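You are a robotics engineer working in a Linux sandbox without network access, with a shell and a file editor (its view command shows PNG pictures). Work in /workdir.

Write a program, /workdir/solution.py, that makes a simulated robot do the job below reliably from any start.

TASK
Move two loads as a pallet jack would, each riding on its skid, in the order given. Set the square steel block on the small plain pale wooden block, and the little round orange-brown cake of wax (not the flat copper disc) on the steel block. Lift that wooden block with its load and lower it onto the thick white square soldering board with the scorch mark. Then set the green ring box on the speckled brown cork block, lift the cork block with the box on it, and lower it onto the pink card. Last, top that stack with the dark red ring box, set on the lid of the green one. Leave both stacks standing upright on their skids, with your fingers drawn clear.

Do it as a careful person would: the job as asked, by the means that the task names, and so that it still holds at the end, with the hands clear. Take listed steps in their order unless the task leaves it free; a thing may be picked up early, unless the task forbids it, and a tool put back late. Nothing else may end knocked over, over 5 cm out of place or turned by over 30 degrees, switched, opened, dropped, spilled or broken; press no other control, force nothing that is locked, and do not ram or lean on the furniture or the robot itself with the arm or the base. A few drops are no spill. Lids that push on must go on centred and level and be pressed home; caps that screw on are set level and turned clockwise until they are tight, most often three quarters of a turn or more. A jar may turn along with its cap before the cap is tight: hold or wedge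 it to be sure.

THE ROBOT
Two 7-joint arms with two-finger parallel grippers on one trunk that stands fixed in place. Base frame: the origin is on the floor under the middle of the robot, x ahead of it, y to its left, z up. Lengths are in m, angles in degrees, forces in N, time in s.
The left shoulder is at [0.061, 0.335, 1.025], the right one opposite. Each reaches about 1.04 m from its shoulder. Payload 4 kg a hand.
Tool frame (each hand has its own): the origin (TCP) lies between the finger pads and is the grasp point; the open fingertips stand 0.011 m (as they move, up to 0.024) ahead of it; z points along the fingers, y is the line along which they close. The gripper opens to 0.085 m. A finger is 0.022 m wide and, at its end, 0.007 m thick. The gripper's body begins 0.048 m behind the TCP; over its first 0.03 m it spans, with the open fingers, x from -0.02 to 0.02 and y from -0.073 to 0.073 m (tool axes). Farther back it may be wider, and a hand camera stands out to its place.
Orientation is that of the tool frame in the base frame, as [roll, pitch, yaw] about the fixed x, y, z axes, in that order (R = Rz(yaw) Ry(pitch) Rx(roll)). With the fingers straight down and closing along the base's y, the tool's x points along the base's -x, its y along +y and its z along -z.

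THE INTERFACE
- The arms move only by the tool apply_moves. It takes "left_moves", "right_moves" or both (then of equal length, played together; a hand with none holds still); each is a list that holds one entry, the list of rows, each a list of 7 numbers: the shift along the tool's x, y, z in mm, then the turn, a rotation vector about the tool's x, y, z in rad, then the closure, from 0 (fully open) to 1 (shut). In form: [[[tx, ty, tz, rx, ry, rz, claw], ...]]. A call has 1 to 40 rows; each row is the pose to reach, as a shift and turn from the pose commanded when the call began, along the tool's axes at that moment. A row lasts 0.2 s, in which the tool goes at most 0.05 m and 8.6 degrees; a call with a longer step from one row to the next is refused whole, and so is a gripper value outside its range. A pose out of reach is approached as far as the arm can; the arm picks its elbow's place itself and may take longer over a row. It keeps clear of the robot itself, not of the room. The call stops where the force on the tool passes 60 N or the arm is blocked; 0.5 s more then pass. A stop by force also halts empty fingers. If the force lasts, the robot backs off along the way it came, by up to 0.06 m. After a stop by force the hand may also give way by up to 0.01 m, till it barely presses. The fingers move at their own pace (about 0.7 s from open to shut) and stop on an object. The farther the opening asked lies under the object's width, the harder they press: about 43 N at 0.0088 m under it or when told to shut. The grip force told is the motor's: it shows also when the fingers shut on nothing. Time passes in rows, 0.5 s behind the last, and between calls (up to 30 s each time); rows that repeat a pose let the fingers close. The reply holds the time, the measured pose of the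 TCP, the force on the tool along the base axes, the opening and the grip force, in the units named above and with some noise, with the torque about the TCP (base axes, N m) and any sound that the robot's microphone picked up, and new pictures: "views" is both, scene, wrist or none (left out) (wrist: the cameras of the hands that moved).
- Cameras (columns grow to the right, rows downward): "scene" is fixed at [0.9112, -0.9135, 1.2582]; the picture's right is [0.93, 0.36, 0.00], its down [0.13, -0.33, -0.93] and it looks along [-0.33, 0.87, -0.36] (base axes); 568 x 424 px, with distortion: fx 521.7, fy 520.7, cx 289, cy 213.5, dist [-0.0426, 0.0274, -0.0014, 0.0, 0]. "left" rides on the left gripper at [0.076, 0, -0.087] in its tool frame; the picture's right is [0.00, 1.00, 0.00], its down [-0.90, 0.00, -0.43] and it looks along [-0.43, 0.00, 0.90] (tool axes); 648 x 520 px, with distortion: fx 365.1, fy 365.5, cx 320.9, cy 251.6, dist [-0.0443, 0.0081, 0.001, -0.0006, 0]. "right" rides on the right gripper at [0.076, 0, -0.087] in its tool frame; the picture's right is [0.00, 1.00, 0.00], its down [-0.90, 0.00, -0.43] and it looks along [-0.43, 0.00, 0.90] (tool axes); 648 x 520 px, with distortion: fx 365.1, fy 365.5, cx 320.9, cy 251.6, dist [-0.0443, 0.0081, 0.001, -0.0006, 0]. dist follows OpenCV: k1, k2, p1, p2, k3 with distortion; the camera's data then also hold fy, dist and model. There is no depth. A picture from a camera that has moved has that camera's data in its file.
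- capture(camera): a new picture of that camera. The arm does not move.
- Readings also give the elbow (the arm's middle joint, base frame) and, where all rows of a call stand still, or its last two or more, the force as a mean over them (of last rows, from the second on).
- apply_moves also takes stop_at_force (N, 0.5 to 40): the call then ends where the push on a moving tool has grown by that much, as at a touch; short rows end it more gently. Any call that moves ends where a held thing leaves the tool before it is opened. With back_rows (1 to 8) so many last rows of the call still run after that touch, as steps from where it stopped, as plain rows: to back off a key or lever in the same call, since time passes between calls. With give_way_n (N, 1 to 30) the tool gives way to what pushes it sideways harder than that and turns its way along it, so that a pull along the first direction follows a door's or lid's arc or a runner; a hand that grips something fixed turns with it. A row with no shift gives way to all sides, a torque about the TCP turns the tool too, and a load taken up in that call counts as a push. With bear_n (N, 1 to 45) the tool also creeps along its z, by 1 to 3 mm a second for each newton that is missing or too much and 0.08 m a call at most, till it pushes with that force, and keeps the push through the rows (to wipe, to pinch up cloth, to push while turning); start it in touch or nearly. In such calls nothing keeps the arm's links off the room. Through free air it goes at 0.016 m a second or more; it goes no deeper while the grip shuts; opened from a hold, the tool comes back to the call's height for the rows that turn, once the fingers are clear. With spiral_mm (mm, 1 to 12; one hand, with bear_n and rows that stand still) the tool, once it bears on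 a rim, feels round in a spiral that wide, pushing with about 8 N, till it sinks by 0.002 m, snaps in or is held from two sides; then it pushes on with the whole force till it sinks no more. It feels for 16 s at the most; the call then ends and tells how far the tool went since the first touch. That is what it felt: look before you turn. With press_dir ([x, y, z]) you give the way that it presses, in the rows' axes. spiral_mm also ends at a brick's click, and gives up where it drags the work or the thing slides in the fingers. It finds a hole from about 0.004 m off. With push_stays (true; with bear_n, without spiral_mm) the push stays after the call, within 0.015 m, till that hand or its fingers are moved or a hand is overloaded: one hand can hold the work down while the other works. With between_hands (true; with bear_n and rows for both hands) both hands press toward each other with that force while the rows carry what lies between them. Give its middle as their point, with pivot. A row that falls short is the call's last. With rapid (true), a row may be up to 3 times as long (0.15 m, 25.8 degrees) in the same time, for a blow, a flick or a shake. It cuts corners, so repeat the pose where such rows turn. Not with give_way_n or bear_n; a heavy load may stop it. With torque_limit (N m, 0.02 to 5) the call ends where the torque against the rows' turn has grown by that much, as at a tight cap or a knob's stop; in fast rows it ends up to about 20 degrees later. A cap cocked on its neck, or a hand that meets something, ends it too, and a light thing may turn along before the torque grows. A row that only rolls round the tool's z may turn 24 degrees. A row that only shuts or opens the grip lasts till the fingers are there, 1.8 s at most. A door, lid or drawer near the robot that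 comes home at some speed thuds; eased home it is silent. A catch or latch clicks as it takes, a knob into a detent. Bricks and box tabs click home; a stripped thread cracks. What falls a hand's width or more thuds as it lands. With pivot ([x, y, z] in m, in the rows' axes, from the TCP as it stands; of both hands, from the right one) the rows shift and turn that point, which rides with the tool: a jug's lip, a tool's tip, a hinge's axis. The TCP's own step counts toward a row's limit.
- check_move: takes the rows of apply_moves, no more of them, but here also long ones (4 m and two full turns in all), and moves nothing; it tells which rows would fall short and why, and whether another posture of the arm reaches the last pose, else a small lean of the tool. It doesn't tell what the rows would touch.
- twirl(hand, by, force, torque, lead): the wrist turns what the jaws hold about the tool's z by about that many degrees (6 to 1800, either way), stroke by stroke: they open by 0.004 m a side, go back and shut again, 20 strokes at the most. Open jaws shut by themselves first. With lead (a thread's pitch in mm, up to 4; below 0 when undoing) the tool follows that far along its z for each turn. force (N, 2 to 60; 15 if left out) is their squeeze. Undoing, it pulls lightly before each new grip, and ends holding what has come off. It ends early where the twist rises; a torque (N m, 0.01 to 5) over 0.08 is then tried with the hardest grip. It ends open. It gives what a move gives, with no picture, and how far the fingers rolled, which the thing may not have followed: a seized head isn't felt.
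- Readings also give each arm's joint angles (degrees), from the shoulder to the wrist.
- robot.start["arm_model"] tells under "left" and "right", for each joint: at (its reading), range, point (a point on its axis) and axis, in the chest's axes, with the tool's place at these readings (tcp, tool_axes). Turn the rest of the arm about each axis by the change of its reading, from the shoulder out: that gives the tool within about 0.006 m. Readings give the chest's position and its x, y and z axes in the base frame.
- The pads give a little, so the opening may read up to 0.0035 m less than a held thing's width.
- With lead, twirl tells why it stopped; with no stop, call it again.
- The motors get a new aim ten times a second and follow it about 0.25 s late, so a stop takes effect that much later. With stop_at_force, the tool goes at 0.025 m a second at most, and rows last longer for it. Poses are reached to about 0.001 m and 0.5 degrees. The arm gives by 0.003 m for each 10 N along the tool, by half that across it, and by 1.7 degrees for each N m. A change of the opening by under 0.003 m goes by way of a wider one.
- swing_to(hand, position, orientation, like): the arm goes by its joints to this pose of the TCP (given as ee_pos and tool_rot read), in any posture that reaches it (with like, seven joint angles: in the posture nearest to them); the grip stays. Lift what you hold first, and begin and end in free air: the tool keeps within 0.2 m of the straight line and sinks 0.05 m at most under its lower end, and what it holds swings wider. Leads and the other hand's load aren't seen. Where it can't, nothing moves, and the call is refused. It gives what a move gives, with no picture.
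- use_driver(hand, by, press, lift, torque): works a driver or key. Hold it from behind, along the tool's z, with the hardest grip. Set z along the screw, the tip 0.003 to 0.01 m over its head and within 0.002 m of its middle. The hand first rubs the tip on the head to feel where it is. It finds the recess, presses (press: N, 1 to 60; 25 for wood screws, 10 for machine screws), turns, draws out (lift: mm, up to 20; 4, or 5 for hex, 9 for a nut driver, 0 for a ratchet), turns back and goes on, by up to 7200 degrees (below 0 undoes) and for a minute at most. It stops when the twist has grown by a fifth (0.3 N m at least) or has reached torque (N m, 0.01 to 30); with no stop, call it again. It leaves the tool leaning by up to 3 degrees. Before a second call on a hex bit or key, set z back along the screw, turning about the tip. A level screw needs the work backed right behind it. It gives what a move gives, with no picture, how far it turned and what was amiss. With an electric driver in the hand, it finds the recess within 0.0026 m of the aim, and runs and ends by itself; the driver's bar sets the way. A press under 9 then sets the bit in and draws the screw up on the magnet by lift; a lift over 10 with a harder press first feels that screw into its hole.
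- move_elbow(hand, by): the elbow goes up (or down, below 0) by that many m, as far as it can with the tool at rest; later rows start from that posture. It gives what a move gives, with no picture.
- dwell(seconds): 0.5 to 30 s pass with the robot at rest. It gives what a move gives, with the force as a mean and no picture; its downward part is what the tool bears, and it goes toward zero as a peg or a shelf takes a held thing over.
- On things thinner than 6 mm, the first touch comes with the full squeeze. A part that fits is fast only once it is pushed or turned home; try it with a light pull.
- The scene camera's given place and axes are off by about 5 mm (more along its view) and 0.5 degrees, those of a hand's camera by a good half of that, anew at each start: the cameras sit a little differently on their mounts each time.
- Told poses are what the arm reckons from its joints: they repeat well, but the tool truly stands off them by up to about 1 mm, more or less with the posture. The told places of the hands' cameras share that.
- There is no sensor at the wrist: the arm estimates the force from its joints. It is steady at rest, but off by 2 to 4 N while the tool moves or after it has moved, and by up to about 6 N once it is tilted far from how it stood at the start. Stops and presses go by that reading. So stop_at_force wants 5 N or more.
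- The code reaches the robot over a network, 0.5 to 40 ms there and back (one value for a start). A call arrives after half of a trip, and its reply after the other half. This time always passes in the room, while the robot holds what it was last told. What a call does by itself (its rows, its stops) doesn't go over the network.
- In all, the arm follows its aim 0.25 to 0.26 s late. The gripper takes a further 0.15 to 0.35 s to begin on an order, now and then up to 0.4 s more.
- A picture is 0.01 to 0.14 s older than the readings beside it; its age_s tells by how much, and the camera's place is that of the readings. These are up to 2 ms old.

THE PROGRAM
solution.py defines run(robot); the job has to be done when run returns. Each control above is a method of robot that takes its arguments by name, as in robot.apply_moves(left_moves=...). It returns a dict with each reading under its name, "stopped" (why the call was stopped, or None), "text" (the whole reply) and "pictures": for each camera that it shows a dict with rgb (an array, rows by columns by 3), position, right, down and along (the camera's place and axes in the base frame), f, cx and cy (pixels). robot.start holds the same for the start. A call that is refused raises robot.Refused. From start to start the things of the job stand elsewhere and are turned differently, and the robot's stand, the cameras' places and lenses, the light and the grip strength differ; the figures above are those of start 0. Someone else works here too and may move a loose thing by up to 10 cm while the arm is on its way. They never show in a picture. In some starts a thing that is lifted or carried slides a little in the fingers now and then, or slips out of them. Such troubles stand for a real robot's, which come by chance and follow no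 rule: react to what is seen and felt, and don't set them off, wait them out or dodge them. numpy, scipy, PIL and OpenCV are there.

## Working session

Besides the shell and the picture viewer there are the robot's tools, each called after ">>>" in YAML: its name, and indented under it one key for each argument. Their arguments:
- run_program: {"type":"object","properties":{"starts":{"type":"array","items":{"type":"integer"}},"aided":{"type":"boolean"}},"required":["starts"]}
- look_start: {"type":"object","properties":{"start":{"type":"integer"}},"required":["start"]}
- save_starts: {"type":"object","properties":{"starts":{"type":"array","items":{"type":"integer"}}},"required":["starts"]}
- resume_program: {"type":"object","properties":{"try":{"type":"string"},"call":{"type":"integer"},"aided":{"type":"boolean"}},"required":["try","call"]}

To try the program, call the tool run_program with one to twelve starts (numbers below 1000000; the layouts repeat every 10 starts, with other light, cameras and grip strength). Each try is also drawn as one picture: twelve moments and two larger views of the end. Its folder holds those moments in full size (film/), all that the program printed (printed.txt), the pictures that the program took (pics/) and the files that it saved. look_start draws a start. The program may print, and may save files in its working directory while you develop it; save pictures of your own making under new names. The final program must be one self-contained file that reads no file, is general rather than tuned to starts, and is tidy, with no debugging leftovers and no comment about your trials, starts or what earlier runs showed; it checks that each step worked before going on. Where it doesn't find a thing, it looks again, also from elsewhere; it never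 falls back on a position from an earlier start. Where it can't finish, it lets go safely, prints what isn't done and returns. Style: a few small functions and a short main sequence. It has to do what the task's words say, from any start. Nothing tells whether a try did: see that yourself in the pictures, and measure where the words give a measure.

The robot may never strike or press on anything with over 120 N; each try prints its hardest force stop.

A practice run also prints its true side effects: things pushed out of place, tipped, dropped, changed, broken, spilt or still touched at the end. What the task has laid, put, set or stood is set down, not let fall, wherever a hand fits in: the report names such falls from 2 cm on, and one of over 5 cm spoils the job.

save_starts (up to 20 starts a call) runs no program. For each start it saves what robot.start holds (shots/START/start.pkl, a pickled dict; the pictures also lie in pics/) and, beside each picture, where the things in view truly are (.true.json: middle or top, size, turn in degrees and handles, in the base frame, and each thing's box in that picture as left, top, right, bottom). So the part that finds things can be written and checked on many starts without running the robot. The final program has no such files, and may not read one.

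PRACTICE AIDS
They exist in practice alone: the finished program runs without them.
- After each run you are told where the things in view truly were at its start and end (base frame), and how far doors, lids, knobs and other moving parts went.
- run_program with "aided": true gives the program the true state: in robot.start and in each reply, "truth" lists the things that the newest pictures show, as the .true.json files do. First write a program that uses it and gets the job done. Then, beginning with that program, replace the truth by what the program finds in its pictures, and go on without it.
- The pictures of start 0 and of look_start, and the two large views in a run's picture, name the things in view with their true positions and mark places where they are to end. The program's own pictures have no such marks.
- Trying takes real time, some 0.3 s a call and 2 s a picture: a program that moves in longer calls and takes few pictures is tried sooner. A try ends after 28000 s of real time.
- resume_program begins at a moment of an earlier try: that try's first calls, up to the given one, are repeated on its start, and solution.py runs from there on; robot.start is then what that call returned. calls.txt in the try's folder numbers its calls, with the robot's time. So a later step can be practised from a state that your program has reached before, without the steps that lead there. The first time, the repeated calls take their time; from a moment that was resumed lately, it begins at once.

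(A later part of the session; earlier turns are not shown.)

>>> run_program:
  starts: [820,821,822,823,824,825,826,827,828,829,831,833]

```text
start 820: the program ran to its end; ended at 324 s after 158 calls; force stops 0; side effects: none; picture: runs/039_start820/film.png
truly, at the start (base frame, m): steel bench block middle [0.587, 0.345, 0.862], turned 95.0 degrees; wooden block middle [0.591, 0.185, 0.861], turned -126.0 degrees; beeswax cake middle [0.822, 0.195, 0.86], turned -64.0 degrees; steel bench block top [0.587, 0.345, 0.872], turned 87.0 degrees; soldering board top [0.801, -0.065, 0.868], turned -90.0 degrees; ring box middle [0.6, -0.149, 0.865], turned 140.0 degrees; sanding block middle [0.599, 0.03, 0.868], turned 23.0 degrees; index card middle [0.78, -0.305, 0.854], turned -2.0 degrees; ring box middle [0.615, -0.457, 0.865], turned 159.0 degrees; green ring box lid middle [0.6, -0.149, 0.885], turned to -0.0 degrees (shut 0.0, open 95.0); copper blank middle [0.62, -0.41, 0.854], turned -90.0 degrees; red ring box lid middle [0.615, -0.457, 0.885], turned to -0.0 degrees (shut 0.0, open 95.0); small cup middle [0.786, 0.132, 0.866], turned -90.0 degrees; slate tile middle [0.792, -0.078, 0.855], turned -96.0 degrees
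truly, at the end (base frame, m): steel bench block middle [0.8, -0.064, 0.893], turned -5.0 degrees; wooden block middle [0.8, -0.064, 0.876], turned 176.0 degrees; beeswax cake middle [0.801, -0.064, 0.91], turned -127.0 degrees; steel bench block top [0.8, -0.064, 0.903], turned -13.0 degrees; soldering board top [0.801, -0.065, 0.868], turned -90.0 degrees; ring box middle [0.782, -0.304, 0.897], turned 87.0 degrees; sanding block middle [0.782, -0.304, 0.87], turned -2.0 degrees; index card middle [0.78, -0.305, 0.854], turned -2.0 degrees; ring box middle [0.782, -0.304, 0.933], turned 87.0 degrees; green ring box lid middle [0.782, -0.304, 0.917], turned to -0.0 degrees (shut 0.0, open 95.0); copper blank middle [0.62, -0.41, 0.854], turned -90.0 degrees; copper tongs middle [0.591, -0.645, 0.858], turned -90.0 degrees; tongs leg middle [0.61, -0.639, 0.858], turned to -0.0 degrees (shut 0.0, open 10.0); red ring box lid middle [0.782, -0.304, 0.953], turned to -0.0 degrees (shut 0.0, open 95.0); bottle cap middle [0.75, -0.705, 0.979], turned -90.0 degrees; quench bowl middle [0.81, -0.44, 0.878], turned -90.0 degrees
truly, parts that move: green ring box lid turns from 0 (shut) to 95 (open) degrees: -0 at the start, -0 to -0 on the way, -0 at the end; red ring box lid turns from 0 (shut) to 95 (open) degrees: -0 at the start, -0 to -0 on the way, -0 at the end; tongs leg turns from 0 (shut) to 10 (open) degrees: -0 at the start, -0 to -0 on the way, -0 at the end; findings box catch turns from 0 (shut) to 80 (open) degrees: -0 at the start, -0 to -0 on the way, -0 at the end; findings box lid turns from 0 (shut) to 100 (open) degrees: -0 at the start, -0 to -0 on the way, -0 at the end; igniter button slides from 0 (shut) to 5 (open) mm: -0 at the start, -0 to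 -0 on the way, -0 at the end
Both stacks stand in place.

start 821: the program ran to its end; ended at 330 s after 160 calls; force stops 0; side effects: none; picture: runs/039_start821/film.png
truly, at the start (base frame, m): steel bench block middle [0.542, 0.421, 0.862], turned 130.0 degrees; wooden block middle [0.671, 0.286, 0.861], turned -16.0 degrees; beeswax cake middle [0.825, 0.117, 0.86], turned -161.0 degrees; steel bench block top [0.542, 0.421, 0.872], turned 122.0 degrees; soldering board top [0.751, -0.065, 0.868], turned -90.0 degrees; ring box middle [0.653, -0.371, 0.865], turned 14.0 degrees; sanding block middle [0.53, 0.128, 0.868], turned 82.0 degrees; index card middle [0.553, -0.13, 0.854], turned -26.0 degrees; ring box middle [0.641, -0.508, 0.865], turned 85.0 degrees; green ring box lid middle [0.653, -0.371, 0.885], turned to -0.0 degrees (shut 0.0, open 95.0); small cup middle [0.736, 0.132, 0.866], turned -90.0 degrees; copper blank middle [0.57, -0.41, 0.854], turned -90.0 degrees; polishing point middle [0.759, 0.1, 0.86], turned -82.0 degrees; slate tile middle [0.742, -0.078, 0.855], turned -96.0 degrees; soldering board middle [0.751, -0.065, 0.862], turned -94.0 degrees
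truly, at the end (base frame, m): steel bench block middle [0.752, -0.064, 0.893], turned 87.0 degrees; wooden block middle [0.752, -0.065, 0.876], turned -4.0 degrees; beeswax cake middle [0.752, -0.064, 0.91], turned -163.0 degrees; steel bench block top [0.752, -0.064, 0.903], turned 79.0 degrees; soldering board top [0.751, -0.065, 0.868], turned -90.0 degrees; ring box middle [0.553, -0.131, 0.897], turned 154.0 degrees; sanding block middle [0.554, -0.131, 0.87], turned 154.0 degrees; index card middle [0.553, -0.13, 0.854], turned -26.0 degrees; ring box middle [0.553, -0.131, 0.933], turned 64.0 degrees; green ring box lid middle [0.553, -0.131, 0.917], turned to -0.0 degrees (shut 0.0, open 95.0); copper blank middle [0.57, -0.41, 0.854], turned -90.0 degrees; copper tongs middle [0.541, -0.645, 0.858], turned -90.0 degrees; tongs leg middle [0.56, -0.639, 0.858], turned to -0.0 degrees (shut 0.0, open 10.0); bottle cap middle [0.7, -0.705, 0.979], turned -90.0 degrees; quench bowl middle [0.76, -0.44, 0.878], turned -90.0 degrees; red ring box lid middle [0.553, -0.131, 0.953], turned to -0.0 degrees (shut 0.0, open 95.0)
truly, parts that move: green ring box lid turns from 0 (shut) to 95 (open) degrees: -0 at the start, -0 to -0 on the way, -0 at the end; red ring box lid turns from 0 (shut) to 95 (open) degrees: -0 at the start, -0 to -0 on the way, -0 at the end; tongs leg turns from 0 (shut) to 10 (open) degrees: -0 at the start, -0 to -0 on the way, -0 at the end; findings box catch turns from 0 (shut) to 80 (open) degrees: -0 at the start, -0 to -0 on the way, -0 at the end; igniter button slides from 0 (shut) to 5 (open) mm: -0 at the start, -0 to -0 on the way, -0 at the end; findings box lid turns from 0 (shut) to 100 (open) degrees: -0 at the start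, -0 to -0 on the way, -0 at the end
Both stacks stand in place.

start 822: the program ran to its end; ended at 348 s after 160 calls; force stops 0; side effects: none; picture: runs/039_start822/film.png
truly, at the start (base frame, m): steel bench block middle [0.505, 0.395, 0.862], turned -87.0 degrees; wooden block middle [0.604, 0.352, 0.861], turned -103.0 degrees; beeswax cake middle [0.498, 0.246, 0.86], turned 128.0 degrees; steel bench block top [0.505, 0.395, 0.872], turned -95.0 degrees; soldering board top [0.751, -0.015, 0.868], turned -90.0 degrees; ring box middle [0.577, -0.274, 0.865], turned 155.0 degrees; sanding block middle [0.54, 0.036, 0.868], turned -12.0 degrees; index card middle [0.639, -0.435, 0.854], turned 90.0 degrees; ring box middle [0.548, -0.444, 0.865], turned -126.0 degrees; green ring box lid middle [0.577, -0.274, 0.885], turned to -0.0 degrees (shut 0.0, open 95.0); copper blank middle [0.57, -0.36, 0.854], turned -90.0 degrees; red ring box lid middle [0.548, -0.444, 0.885], turned to -0.0 degrees (shut 0.0, open 95.0); small cup middle [0.736, 0.182, 0.866], turned -90.0 degrees; polishing point middle [0.759, 0.15, 0.86], turned -82.0 degrees; soldering board middle [0.751, -0.015, 0.862], turned -94.0 degrees; slate tile middle [0.742, -0.028, 0.855], turned -96.0 degrees
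truly, at the end (base frame, m): steel bench block middle [0.75, -0.014, 0.893], turned 176.0 degrees; wooden block middle [0.751, -0.015, 0.876], turned 176.0 degrees; beeswax cake middle [0.749, -0.014, 0.91], turned 50.0 degrees; steel bench block top [0.75, -0.014, 0.903], turned 168.0 degrees; soldering board top [0.751, -0.015, 0.868], turned -90.0 degrees; ring box middle [0.638, -0.436, 0.897], turned 91.0 degrees; sanding block middle [0.637, -0.435, 0.87], turned -90.0 degrees; index card middle [0.639, -0.435, 0.854], turned 90.0 degrees; ring box middle [0.639, -0.434, 0.933], turned -90.0 degrees; green ring box lid middle [0.638, -0.436, 0.917], turned to -0.0 degrees (shut 0.0, open 95.0); red ring box lid middle [0.639, -0.434, 0.953], turned to -0.0 degrees (shut 0.0, open 95.0); copper blank middle [0.57, -0.36, 0.854], turned -90.0 degrees; copper tongs middle [0.541, -0.595, 0.858], turned -90.0 degrees; tongs leg middle [0.56, -0.589, 0.858], turned to -0.0 degrees (shut 0.0, open 10.0); bottle cap middle [0.7, -0.655, 0.979], turned -90.0 degrees; cleaning solution bottle middle [0.7, -0.655, 0.918], turned -90.0 degrees
truly, parts that move: green ring box lid turns from 0 (shut) to 95 (open) degrees: -0 at the start, -0 to -0 on the way, -0 at the end; red ring box lid turns from 0 (shut) to 95 (open) degrees: -0 at the start, -0 to -0 on the way, -0 at the end; tongs leg turns from 0 (shut) to 10 (open) degrees: -0 at the start, -0 to -0 on the way, -0 at the end; findings box catch turns from 0 (shut) to 80 (open) degrees: -0 at the start, -0 to -0 on the way, -0 at the end; gas slider slides from 0 (shut) to 8 (open) mm: 0 at the start, 0 to 0 on the way, 0 at the end
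Both stacks stand in place.

start 823: the program ran to its end; ended at 328 s after 160 calls; force stops 0; side effects: none; picture: runs/039_start823/film.png
truly, at the start (base frame, m): steel bench block middle [0.574, 0.343, 0.862], turned -47.0 degrees; wooden block middle [0.679, 0.151, 0.861], turned -83.0 degrees; beeswax cake middle [0.707, 0.368, 0.86], turned 177.0 degrees; steel bench block top [0.574, 0.343, 0.872], turned -55.0 degrees; soldering board top [0.801, -0.065, 0.868], turned -90.0 degrees; ring box middle [0.622, -0.185, 0.865], turned -111.0 degrees; sanding block middle [0.577, 0.021, 0.868], turned 77.0 degrees; index card middle [0.71, -0.29, 0.854], turned 0.0 degrees; ring box middle [0.615, -0.339, 0.865], turned -12.0 degrees; green ring box lid middle [0.622, -0.185, 0.885], turned to -0.0 degrees (shut 0.0, open 95.0); red ring box lid middle [0.615, -0.339, 0.885], turned to -0.0 degrees (shut 0.0, open 95.0); copper blank middle [0.62, -0.41, 0.854], turned -90.0 degrees; slate tile middle [0.792, -0.078, 0.855], turned -96.0 degrees; soldering board middle [0.801, -0.065, 0.862], turned -94.0 degrees; quench bowl middle [0.81, -0.44, 0.878], turned -90.0 degrees
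truly, at the end (base frame, m): steel bench block middle [0.803, -0.063, 0.893], turned -4.0 degrees; wooden block middle [0.804, -0.064, 0.876], turned -4.0 degrees; beeswax cake middle [0.802, -0.064, 0.91], turned -114.0 degrees; steel bench block top [0.803, -0.063, 0.903], turned -12.0 degrees; soldering board top [0.801, -0.065, 0.868], turned -90.0 degrees; ring box middle [0.711, -0.291, 0.897], turned 180.0 degrees; sanding block middle [0.709, -0.29, 0.87], turned 0.0 degrees; index card middle [0.71, -0.29, 0.854], turned 0.0 degrees; ring box middle [0.711, -0.29, 0.933], turned -90.0 degrees; green ring box lid middle [0.711, -0.291, 0.917], turned to -0.0 degrees (shut 0.0, open 95.0); copper blank middle [0.62, -0.41, 0.854], turned -90.0 degrees; red ring box lid middle [0.711, -0.29, 0.953], turned to -0.0 degrees (shut 0.0, open 95.0); copper tongs middle [0.591, -0.645, 0.858], turned -90.0 degrees; tongs leg middle [0.61, -0.639, 0.858], turned to -0.0 degrees (shut 0.0, open 10.0); bottle cap middle [0.75, -0.705, 0.979], turned -90.0 degrees; quench bowl middle [0.81, -0.44, 0.878], turned -90.0 degrees
truly, parts that move: green ring box lid turns from 0 (shut) to 95 (open) degrees: -0 at the start, -0 to -0 on the way, -0 at the end; red ring box lid turns from 0 (shut) to 95 (open) degrees: -0 at the start, -0 to -0 on the way, -0 at the end; tongs leg turns from 0 (shut) to 10 (open) degrees: -0 at the start, -0 to -0 on the way, -0 at the end; findings box catch turns from 0 (shut) to 80 (open) degrees: -0 at the start, -0 to -0 on the way, -0 at the end; findings box lid turns from 0 (shut) to 100 (open) degrees: -0 at the start, -0 to -0 on the way, -0 at the end; igniter button slides from 0 (shut) to 5 (open) mm: -0 at the start, -0 to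 -0 on the way, -0 at the end
Both stacks stand in place.

start 824: the program ran to its end; ended at 383 s after 186 calls; force stops 0; side effects: none; picture: runs/039_start824/film.png
truly, at the start (base frame, m): steel bench block middle [0.722, 0.441, 0.862], turned 94.0 degrees; wooden block middle [0.717, 0.24, 0.861], turned -117.0 degrees; beeswax cake middle [0.634, 0.248, 0.86], turned 2.0 degrees; steel bench block top [0.722, 0.441, 0.872], turned 86.0 degrees; soldering board top [0.801, -0.115, 0.868], turned -90.0 degrees; ring box middle [0.556, -0.189, 0.865], turned -68.0 degrees; sanding block middle [0.588, -0.092, 0.868], turned -172.0 degrees; index card middle [0.692, -0.338, 0.854], turned -172.0 degrees; ring box middle [0.684, -0.447, 0.865], turned 114.0 degrees; green ring box lid middle [0.556, -0.189, 0.885], turned to -0.0 degrees (shut 0.0, open 95.0); small cup middle [0.786, 0.082, 0.866], turned -90.0 degrees; copper blank middle [0.62, -0.46, 0.854], turned -90.0 degrees; red ring box lid middle [0.684, -0.447, 0.885], turned to -0.0 degrees (shut 0.0, open 95.0); polishing point middle [0.809, 0.05, 0.86], turned -82.0 degrees
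truly, at the end (base frame, m): steel bench block middle [0.801, -0.11, 0.893], turned -4.0 degrees; wooden block middle [0.799, -0.112, 0.876], turned 176.0 degrees; beeswax cake middle [0.801, -0.11, 0.91], turned -62.0 degrees; steel bench block top [0.801, -0.11, 0.903], turned -12.0 degrees; soldering board top [0.801, -0.115, 0.868], turned -90.0 degrees; ring box middle [0.695, -0.333, 0.897], turned -83.0 degrees; sanding block middle [0.694, -0.336, 0.87], turned -173.0 degrees; index card middle [0.692, -0.338, 0.854], turned -172.0 degrees; ring box middle [0.696, -0.331, 0.933], turned 97.0 degrees; green ring box lid middle [0.695, -0.333, 0.917], turned to -0.0 degrees (shut 0.0, open 95.0); red ring box lid middle [0.696, -0.331, 0.953], turned to -0.0 degrees (shut 0.0, open 95.0); copper blank middle [0.62, -0.46, 0.854], turned -90.0 degrees; copper tongs middle [0.591, -0.695, 0.858], turned -90.0 degrees; tongs leg middle [0.61, -0.689, 0.858], turned to -0.0 degrees (shut 0.0, open 10.0); quench bowl middle [0.81, -0.49, 0.878], turned -90.0 degrees
truly, parts that move: green ring box lid turns from 0 (shut) to 95 (open) degrees: -0 at the start, -0 to -0 on the way, -0 at the end; red ring box lid turns from 0 (shut) to 95 (open) degrees: -0 at the start, -0 to -0 on the way, -0 at the end; tongs leg turns from 0 (shut) to 10 (open) degrees: -0 at the start, -0 to -0 on the way, -0 at the end; findings box catch turns from 0 (shut) to 80 (open) degrees: -0 at the start, -0 to -0 on the way, -0 at the end; findings box lid turns from 0 (shut) to 100 (open) degrees: -0 at the start, -0 to -0 on the way, -0 at the end; igniter button slides from 0 (shut) to 5 (open) mm: -0 at the start, -0 to -0 on the way, -0 at the end
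Looking again: the red is not as it should be.
Both stacks stand in place.

start 825: the program ran to its end; ended at 460 s after 214 calls; force stops 0; side effects: none; picture: runs/039_start825/film.png
truly, at the start (base frame, m): steel bench block middle [0.799, 0.216, 0.862], turned 154.0 degrees; wooden block middle [0.631, 0.184, 0.861], turned 43.0 degrees; beeswax cake middle [0.71, 0.338, 0.86], turned 163.0 degrees; steel bench block top [0.799, 0.216, 0.872], turned 146.0 degrees; soldering board top [0.801, -0.065, 0.868], turned -90.0 degrees; ring box middle [0.613, -0.218, 0.865], turned -75.0 degrees; sanding block middle [0.591, -0.113, 0.868], turned 93.0 degrees; index card middle [0.767, -0.328, 0.854], turned -3.0 degrees; ring box middle [0.557, -0.499, 0.865], turned -76.0 degrees; green ring box lid middle [0.613, -0.218, 0.885], turned to -0.0 degrees (shut 0.0, open 95.0); copper blank middle [0.62, -0.41, 0.854], turned -90.0 degrees; red ring box lid middle [0.557, -0.499, 0.885], turned to -0.0 degrees (shut 0.0, open 95.0); slate tile middle [0.792, -0.078, 0.855], turned -96.0 degrees; soldering board middle [0.801, -0.065, 0.862], turned -94.0 degrees; quench bowl middle [0.81, -0.44, 0.878], turned -90.0 degrees
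truly, at the end (base frame, m): steel bench block middle [0.801, -0.067, 0.893], turned 86.0 degrees; wooden block middle [0.801, -0.066, 0.876], turned -4.0 degrees; beeswax cake middle [0.799, -0.064, 0.91], turned 99.0 degrees; steel bench block top [0.801, -0.067, 0.903], turned 78.0 degrees; soldering board top [0.801, -0.065, 0.868], turned -90.0 degrees; ring box middle [0.768, -0.331, 0.897], turned -93.0 degrees; sanding block middle [0.767, -0.329, 0.87], turned -4.0 degrees; index card middle [0.767, -0.328, 0.854], turned -3.0 degrees; ring box middle [0.768, -0.331, 0.933], turned -94.0 degrees; green ring box lid middle [0.768, -0.331, 0.917], turned to -0.0 degrees (shut 0.0, open 95.0); copper blank middle [0.62, -0.41, 0.854], turned -90.0 degrees; red ring box lid middle [0.768, -0.331, 0.953], turned to -0.0 degrees (shut 0.0, open 95.0); copper tongs middle [0.591, -0.645, 0.858], turned -90.0 degrees; tongs leg middle [0.61, -0.639, 0.858], turned to -0.0 degrees (shut 0.0, open 10.0); quench bowl middle [0.81, -0.44, 0.878], turned -90.0 degrees; bottle cap middle [0.75, -0.705, 0.979], turned -90.0 degrees
truly, parts that move: green ring box lid turns from 0 (shut) to 95 (open) degrees: -0 at the start, -0 to -0 on the way, -0 at the end; red ring box lid turns from 0 (shut) to 95 (open) degrees: -0 at the start, -0 to -0 on the way, -0 at the end; tongs leg turns from 0 (shut) to 10 (open) degrees: -0 at the start, -0 to -0 on the way, -0 at the end; findings box catch turns from 0 (shut) to 80 (open) degrees: -0 at the start, -0 to -0 on the way, -0 at the end; findings box lid turns from 0 (shut) to 100 (open) degrees: -0 at the start, -0 to -0 on the way, -0 at the end; igniter button slides from 0 (shut) to 5 (open) mm: -0 at the start,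 -0 to -0 on the way, -0 at the end
Looking again: the wood is not in the fingers.
Both stacks stand in place.

start 826: the program ran to its end; ended at 312 s after 160 calls; force stops 0; side effects: none; picture: runs/039_start826/film.png
truly, at the start (base frame, m): steel bench block middle [0.695, 0.39, 0.862], turned -141.0 degrees; wooden block middle [0.652, 0.225, 0.861], turned 89.0 degrees; beeswax cake middle [0.751, 0.303, 0.86], turned 29.0 degrees; steel bench block top [0.695, 0.39, 0.872], turned -149.0 degrees; soldering board top [0.751, -0.015, 0.868], turned -90.0 degrees; ring box middle [0.519, -0.352, 0.865], turned 65.0 degrees; sanding block middle [0.564, 0.005, 0.868], turned -68.0 degrees; index card middle [0.561, -0.128, 0.856], turned -166.0 degrees; ring box middle [0.653, -0.328, 0.865], turned 153.0 degrees; green ring box lid middle [0.519, -0.352, 0.885], turned to -0.0 degrees (shut 0.0, open 95.0); copper blank middle [0.57, -0.36, 0.854], turned -90.0 degrees; red ring box lid middle [0.653, -0.328, 0.885], turned to -0.0 degrees (shut 0.0, open 95.0); quench bowl middle [0.76, -0.39, 0.878], turned -90.0 degrees; copper tongs middle [0.541, -0.595, 0.858], turned -90.0 degrees; tongs leg middle [0.56, -0.589, 0.858], turned to -0.0 degrees (shut 0.0, open 10.0); slate tile middle [0.742, -0.028, 0.855], turned -96.0 degrees
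truly, at the end (base frame, m): steel bench block middle [0.751, -0.015, 0.893], turned -94.0 degrees; wooden block middle [0.752, -0.015, 0.876], turned 176.0 degrees; beeswax cake middle [0.75, -0.015, 0.91], turned 114.0 degrees; steel bench block top [0.751, -0.015, 0.903], turned -102.0 degrees; soldering board top [0.751, -0.015, 0.868], turned -90.0 degrees; ring box middle [0.56, -0.129, 0.899], turned 13.0 degrees; sanding block middle [0.56, -0.129, 0.872], turned -166.0 degrees; index card middle [0.56, -0.128, 0.856], turned -167.0 degrees; ring box middle [0.558, -0.13, 0.934], turned -167.0 degrees; green ring box lid middle [0.559, -0.129, 0.918], turned to -0.0 degrees (shut 0.0, open 95.0); copper blank middle [0.57, -0.36, 0.854], turned -90.0 degrees; copper tongs middle [0.541, -0.595, 0.858], turned -90.0 degrees; tongs leg middle [0.56, -0.589, 0.858], turned to -0.0 degrees (shut 0.0, open 10.0); bottle cap middle [0.7, -0.655, 0.979], turned -90.0 degrees; cleaning solution bottle middle [0.7, -0.655, 0.918], turned -90.0 degrees; quench bowl middle [0.76, -0.39, 0.878], turned -90.0 degrees
truly, parts that move: green ring box lid turns from 0 (shut) to 95 (open) degrees: -0 at the start, -0 to -0 on the way, -0 at the end; red ring box lid turns from 0 (shut) to 95 (open) degrees: -0 at the start, -0 to 0.1 on the way, -0 at the end; tongs leg turns from 0 (shut) to 10 (open) degrees: -0 at the start, -0 to -0 on the way, -0 at the end; findings box catch turns from 0 (shut) to 80 (open) degrees: -0 at the start, -0 to -0 on the way, -0 at the end; findings box lid turns from 0 (shut) to 100 (open) degrees: -0 at the start, -0 to -0 on the way, -0 at the end
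Both stacks stand in place.

start 827: the program ran to its end; ended at 341 s after 159 calls; force stops 0; side effects: none; picture: runs/039_start827/film.png
truly, at the start (base frame, m): steel bench block middle [0.523, 0.316, 0.862], turned -170.0 degrees; wooden block middle [0.665, 0.284, 0.861], turned 37.0 degrees; beeswax cake middle [0.655, 0.117, 0.86], turned -17.0 degrees; steel bench block top [0.523, 0.316, 0.872], turned -178.0 degrees; soldering board top [0.751, -0.065, 0.868], turned -90.0 degrees; ring box middle [0.583, -0.007, 0.865], turned -88.0 degrees; sanding block middle [0.544, 0.098, 0.868], turned -152.0 degrees; index card middle [0.651, -0.293, 0.856], turned -160.0 degrees; ring box middle [0.523, -0.095, 0.865], turned 165.0 degrees; green ring box lid middle [0.583, -0.007, 0.885], turned to -0.0 degrees (shut 0.0, open 95.0); red ring box lid middle [0.523, -0.095, 0.885], turned to -0.0 degrees (shut 0.0, open 95.0); small cup middle [0.736, 0.132, 0.866], turned -90.0 degrees; copper blank middle [0.57, -0.41, 0.854], turned -90.0 degrees; polishing point middle [0.759, 0.1, 0.86], turned -82.0 degrees; slate tile middle [0.742, -0.078, 0.855], turned -96.0 degrees; soldering board middle [0.751, -0.065, 0.862], turned -94.0 degrees
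truly, at the end (base frame, m): steel bench block middle [0.752, -0.064, 0.893], turned 177.0 degrees; wooden block middle [0.753, -0.064, 0.876], turned -4.0 degrees; beeswax cake middle [0.752, -0.065, 0.91], turned -51.0 degrees; steel bench block top [0.752, -0.064, 0.903], turned 169.0 degrees; soldering board top [0.751, -0.065, 0.868], turned -90.0 degrees; ring box middle [0.654, -0.296, 0.897], turned -73.0 degrees; sanding block middle [0.655, -0.296, 0.87], turned -164.0 degrees; index card middle [0.652, -0.296, 0.854], turned -162.0 degrees; ring box middle [0.653, -0.296, 0.933], turned -159.0 degrees; green ring box lid middle [0.654, -0.296, 0.917], turned to -0.0 degrees (shut 0.0, open 95.0); red ring box lid middle [0.653, -0.296, 0.953], turned to -0.0 degrees (shut 0.0, open 95.0); copper blank middle [0.57, -0.41, 0.854], turned -90.0 degrees; copper tongs middle [0.541, -0.645, 0.858], turned -90.0 degrees; tongs leg middle [0.56, -0.639, 0.858], turned to -0.0 degrees (shut 0.0, open 10.0); bottle cap middle [0.7, -0.705, 0.979], turned -90.0 degrees; quench bowl middle [0.76, -0.44, 0.878], turned -90.0 degrees
truly, parts that move: green ring box lid turns from 0 (shut) to 95 (open) degrees: -0 at the start, -0 to -0 on the way, -0 at the end; red ring box lid turns from 0 (shut) to 95 (open) degrees: -0 at the start, -0 to -0 on the way, -0 at the end; findings box catch turns from 0 (shut) to 80 (open) degrees: -0 at the start, -0 to -0 on the way, -0 at the end; tongs leg turns from 0 (shut) to 10 (open) degrees: -0 at the start, -0 to -0 on the way, -0 at the end; igniter button slides from 0 (shut) to 5 (open) mm: -0 at the start, -0 to -0 on the way, -0 at the end; findings box lid turns from 0 (shut) to 100 (open) degrees: -0 at the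 start, -0 to -0 on the way, -0 at the end
Both stacks stand in place.

start 828: the program ran to its end; ended at 383 s after 189 calls; force stops 0; side effects: none; picture: runs/039_start828/film.png
truly, at the start (base frame, m): steel bench block middle [0.603, 0.445, 0.862], turned -157.0 degrees; wooden block middle [0.67, 0.184, 0.861], turned -110.0 degrees; beeswax cake middle [0.839, 0.364, 0.86], turned 81.0 degrees; steel bench block top [0.603, 0.445, 0.872], turned -165.0 degrees; soldering board top [0.801, -0.065, 0.868], turned -90.0 degrees; ring box middle [0.551, -0.133, 0.865], turned -85.0 degrees; sanding block middle [0.594, -0.015, 0.868], turned 87.0 degrees; index card middle [0.628, -0.492, 0.854], turned 177.0 degrees; ring box middle [0.632, -0.196, 0.865], turned -125.0 degrees; green ring box lid middle [0.551, -0.133, 0.885], turned to -0.0 degrees (shut 0.0, open 95.0); red ring box lid middle [0.632, -0.196, 0.885], turned to -0.0 degrees (shut 0.0, open 95.0); copper blank middle [0.62, -0.41, 0.854], turned -90.0 degrees; small cup middle [0.786, 0.132, 0.866], turned -90.0 degrees
truly, at the end (base frame, m): steel bench block middle [0.8, -0.062, 0.893], turned 87.0 degrees; wooden block middle [0.797, -0.063, 0.876], turned 176.0 degrees; beeswax cake middle [0.803, -0.062, 0.91], turned 4.0 degrees; steel bench block top [0.8, -0.062, 0.903], turned 79.0 degrees; soldering board top [0.801, -0.065, 0.868], turned -90.0 degrees; ring box middle [0.628, -0.494, 0.897], turned 176.0 degrees; sanding block middle [0.627, -0.492, 0.87], turned -4.0 degrees; index card middle [0.628, -0.492, 0.854], turned 177.0 degrees; ring box middle [0.628, -0.493, 0.933], turned -94.0 degrees; green ring box lid middle [0.628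, -0.494, 0.917], turned to -0.0 degrees (shut 0.0, open 95.0); red ring box lid middle [0.628, -0.493, 0.953], turned to -0.0 degrees (shut 0.0, open 95.0); copper blank middle [0.62, -0.41, 0.854], turned -90.0 degrees; copper tongs middle [0.591, -0.645, 0.858], turned -90.0 degrees; tongs leg middle [0.61, -0.639, 0.858], turned to -0.0 degrees (shut 0.0, open 10.0); quench bowl middle [0.81, -0.44, 0.878], turned -90.0 degrees; bottle cap middle [0.75, -0.705, 0.979], turned -90.0 degrees
truly, parts that move: green ring box lid turns from 0 (shut) to 95 (open) degrees: -0 at the start, -0 to -0 on the way, -0 at the end; red ring box lid turns from 0 (shut) to 95 (open) degrees: -0 at the start, -0 to -0 on the way, -0 at the end; tongs leg turns from 0 (shut) to 10 (open) degrees: -0 at the start, -0 to -0 on the way, -0 at the end; findings box catch turns from 0 (shut) to 80 (open) degrees: -0 at the start, -0 to -0 on the way, -0 at the end; findings box lid turns from 0 (shut) to 100 (open) degrees: -0 at the start, -0 to -0 on the way, -0 at the end
Looking again: the left hand did not arrive: stopped in row 10 (left hand): the held thing left the tool; the commanded pose is now the measured one.
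Both stacks stand in place.

start 829: the program ran to its end; ended at 328 s after 160 calls; force stops 0; side effects: none; picture: runs/039_start829/film.png
truly, at the start (base frame, m): steel bench block middle [0.794, 0.258, 0.862], turned 165.0 degrees; wooden block middle [0.627, 0.065, 0.861], turned 54.0 degrees; beeswax cake middle [0.87, 0.139, 0.86], turned -133.0 degrees; steel bench block top [0.794, 0.258, 0.872], turned 157.0 degrees; soldering board top [0.851, -0.115, 0.868], turned -90.0 degrees; ring box middle [0.603, -0.192, 0.865], turned 74.0 degrees; sanding block middle [0.628, -0.047, 0.868], turned 175.0 degrees; index card middle [0.829, -0.348, 0.856], turned -29.0 degrees; ring box middle [0.678, -0.376, 0.865], turned 9.0 degrees; green ring box lid middle [0.603, -0.192, 0.885], turned to -0.0 degrees (shut 0.0, open 95.0); red ring box lid middle [0.678, -0.376, 0.885], turned to -0.0 degrees (shut 0.0, open 95.0)
truly, at the end (base frame, m): steel bench block middle [0.852, -0.113, 0.893], turned 86.0 degrees; wooden block middle [0.851, -0.113, 0.876], turned -4.0 degrees; beeswax cake middle [0.853, -0.113, 0.91], turned 164.0 degrees; steel bench block top [0.852, -0.113, 0.903], turned 78.0 degrees; soldering board top [0.851, -0.115, 0.868], turned -90.0 degrees; ring box middle [0.833, -0.346, 0.898], turned 62.0 degrees; sanding block middle [0.83, -0.349, 0.871], turned 151.0 degrees; index card middle [0.829, -0.35, 0.856], turned -26.0 degrees; ring box middle [0.833, -0.346, 0.934], turned -28.0 degrees; green ring box lid middle [0.833, -0.347, 0.918], turned to -0.0 degrees (shut 0.0, open 95.0); copper blank middle [0.67, -0.46, 0.854], turned -90.0 degrees; red ring box lid middle [0.833, -0.346, 0.954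], turned to -0.0 degrees (shut 0.0, open 95.0); copper tongs middle [0.641, -0.695, 0.858], turned -90.0 degrees; tongs leg middle [0.66, -0.689, 0.858], turned to -0.0 degrees (shut 0.0, open 10.0); quench bowl middle [0.86, -0.49, 0.878], turned -90.0 degrees; bottle cap middle [0.8, -0.755, 0.979], turned -90.0 degrees
truly, parts that move: green ring box lid turns from 0 (shut) to 95 (open) degrees: -0 at the start, -0 to -0 on the way, -0 at the end; red ring box lid turns from 0 (shut) to 95 (open) degrees: -0 at the start, -0 to -0 on the way, -0 at the end; tongs leg turns from 0 (shut) to 10 (open) degrees: -0 at the start, -0 to -0 on the way, -0 at the end; findings box catch turns from 0 (shut) to 80 (open) degrees: -0 at the start, -0 to -0 on the way, -0 at the end; findings box lid turns from 0 (shut) to 100 (open) degrees: -0 at the start, -0 to -0 on the way, -0 at the end; gas slider slides from 0 (shut) to 8 (open) mm: 0 at the start, 0 to 0 on the way, 0 at the end; igniter button slides from 0 (shut) to 5 (open) mm: -0 at the start, -0 to -0 on the way, -0 at the end
Both stacks stand in place.

start 831: the program ran to its end; ended at 460 s after 204 calls; force stops 0; side effects: none; picture: runs/039_start831/film.png
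truly, at the start (base frame, m): steel bench block middle [0.542, 0.421, 0.862], turned 130.0 degrees; wooden block middle [0.671, 0.286, 0.861], turned -15.0 degrees; beeswax cake middle [0.825, 0.117, 0.86], turned -161.0 degrees; steel bench block top [0.542, 0.421, 0.872], turned 122.0 degrees; soldering board top [0.751, -0.065, 0.868], turned -90.0 degrees; ring box middle [0.653, -0.371, 0.865], turned 14.0 degrees; sanding block middle [0.53, 0.128, 0.868], turned 82.0 degrees; index card middle [0.553, -0.13, 0.854], turned -26.0 degrees; ring box middle [0.641, -0.508, 0.865], turned 85.0 degrees; green ring box lid middle [0.653, -0.371, 0.885], turned to -0.0 degrees (shut 0.0, open 95.0); small cup middle [0.736, 0.132, 0.866], turned -90.0 degrees; copper blank middle [0.57, -0.41, 0.854], turned -90.0 degrees; polishing point middle [0.759, 0.1, 0.86], turned -82.0 degrees; soldering board middle [0.751, -0.065, 0.862], turned -94.0 degrees; slate tile middle [0.742, -0.078, 0.855], turned -96.0 degrees
truly, at the end (base frame, m): steel bench block middle [0.752, -0.062, 0.893], turned 87.0 degrees; wooden block middle [0.752, -0.064, 0.876], turned -3.0 degrees; beeswax cake middle [0.753, -0.06, 0.91], turned -164.0 degrees; steel bench block top [0.752, -0.062, 0.903], turned 79.0 degrees; soldering board top [0.751, -0.065, 0.868], turned -90.0 degrees; ring box middle [0.552, -0.129, 0.897], turned -25.0 degrees; sanding block middle [0.551, -0.129, 0.87], turned -26.0 degrees; index card middle [0.553, -0.13, 0.854], turned -26.0 degrees; ring box middle [0.552, -0.13, 0.933], turned 65.0 degrees; green ring box lid middle [0.552, -0.129, 0.917], turned to -0.0 degrees (shut 0.0, open 95.0); copper blank middle [0.57, -0.41, 0.854], turned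 -90.0 degrees; red ring box lid middle [0.552, -0.13, 0.953], turned to -0.0 degrees (shut 0.0, open 95.0); copper tongs middle [0.541, -0.645, 0.858], turned -90.0 degrees; tongs leg middle [0.56, -0.639, 0.858], turned to -0.0 degrees (shut 0.0, open 10.0); quench bowl middle [0.76, -0.44, 0.878], turned -90.0 degrees; bottle cap middle [0.7, -0.705, 0.979], turned -90.0 degrees
truly, parts that move: green ring box lid turns from 0 (shut) to 95 (open) degrees: -0 at the start, -0 to -0 on the way, -0 at the end; red ring box lid turns from 0 (shut) to 95 (open) degrees: -0 at the start, -0 to -0 on the way, -0 at the end; tongs leg turns from 0 (shut) to 10 (open) degrees: -0 at the start, -0 to -0 on the way, -0 at the end; findings box catch turns from 0 (shut) to 80 (open) degrees: -0 at the start, -0 to -0 on the way, -0 at the end; igniter button slides from 0 (shut) to 5 (open) mm: -0 at the start, -0 to -0 on the way, -0 at the end; findings box lid turns from 0 (shut) to 100 (open) degrees: -0 at the start, -0 to -0 on the way, -0 at the end
Looking again: the way down is not as it should be for the cork.
Both stacks stand in place.

start 833: the program ran to its end; ended at 371 s after 186 calls; force stops 0; side effects: none; picture: runs/039_start833/film.png
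truly, at the start (base frame, m): steel bench block middle [0.574, 0.343, 0.862], turned -47.0 degrees; wooden block middle [0.679, 0.151, 0.861], turned -83.0 degrees; beeswax cake middle [0.707, 0.368, 0.86], turned 177.0 degrees; steel bench block top [0.574, 0.343, 0.872], turned -55.0 degrees; soldering board top [0.801, -0.065, 0.868], turned -90.0 degrees; ring box middle [0.622, -0.185, 0.865], turned -111.0 degrees; sanding block middle [0.577, 0.021, 0.868], turned 77.0 degrees; index card middle [0.71, -0.29, 0.854], turned 0.0 degrees; ring box middle [0.615, -0.339, 0.865], turned -12.0 degrees; green ring box lid middle [0.622, -0.185, 0.885], turned to -0.0 degrees (shut 0.0, open 95.0); red ring box lid middle [0.615, -0.339, 0.885], turned to -0.0 degrees (shut 0.0, open 95.0); copper blank middle [0.62, -0.41, 0.854], turned -90.0 degrees; small cup middle [0.786, 0.132, 0.866], turned -90.0 degrees
truly, at the end (base frame, m): steel bench block middle [0.801, -0.063, 0.893], turned 87.0 degrees; wooden block middle [0.8, -0.063, 0.876], turned -3.0 degrees; beeswax cake middle [0.8, -0.063, 0.91], turned -115.0 degrees; steel bench block top [0.801, -0.063, 0.903], turned 79.0 degrees; soldering board top [0.801, -0.065, 0.868], turned -90.0 degrees; ring box middle [0.714, -0.29, 0.897], turned 180.0 degrees; sanding block middle [0.711, -0.289, 0.87], turned 0.0 degrees; index card middle [0.71, -0.29, 0.854], turned 0.0 degrees; ring box middle [0.715, -0.29, 0.933], turned -90.0 degrees; green ring box lid middle [0.714, -0.29, 0.917], turned to -0.0 degrees (shut 0.0, open 95.0); copper blank middle [0.62, -0.41, 0.854], turned -90.0 degrees; red ring box lid middle [0.715, -0.29, 0.953], turned to -0.0 degrees (shut 0.0, open 95.0); copper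 tongs middle [0.591, -0.645, 0.858], turned -90.0 degrees; tongs leg middle [0.61, -0.639, 0.858], turned to -0.0 degrees (shut 0.0, open 10.0); quench bowl middle [0.81, -0.44, 0.878], turned -90.0 degrees
truly, parts that move: green ring box lid turns from 0 (shut) to 95 (open) degrees: -0 at the start, -0 to -0 on the way, -0 at the end; red ring box lid turns from 0 (shut) to 95 (open) degrees: -0 at the start, -0 to -0 on the way, -0 at the end; tongs leg turns from 0 (shut) to 10 (open) degrees: -0 at the start, -0 to -0 on the way, -0 at the end; findings box catch turns from 0 (shut) to 80 (open) degrees: -0 at the start, -0 to -0 on the way, -0 at the end; igniter button slides from 0 (shut) to 5 (open) mm: -0 at the start, -0 to -0 on the way, -0 at the end; findings box lid turns from 0 (shut) to 100 (open) degrees: -0 at the start, -0 to -0 on the way, -0 at the end
Looking again: the left hand did not arrive: the load slipped out.
Both stacks stand in place.
```

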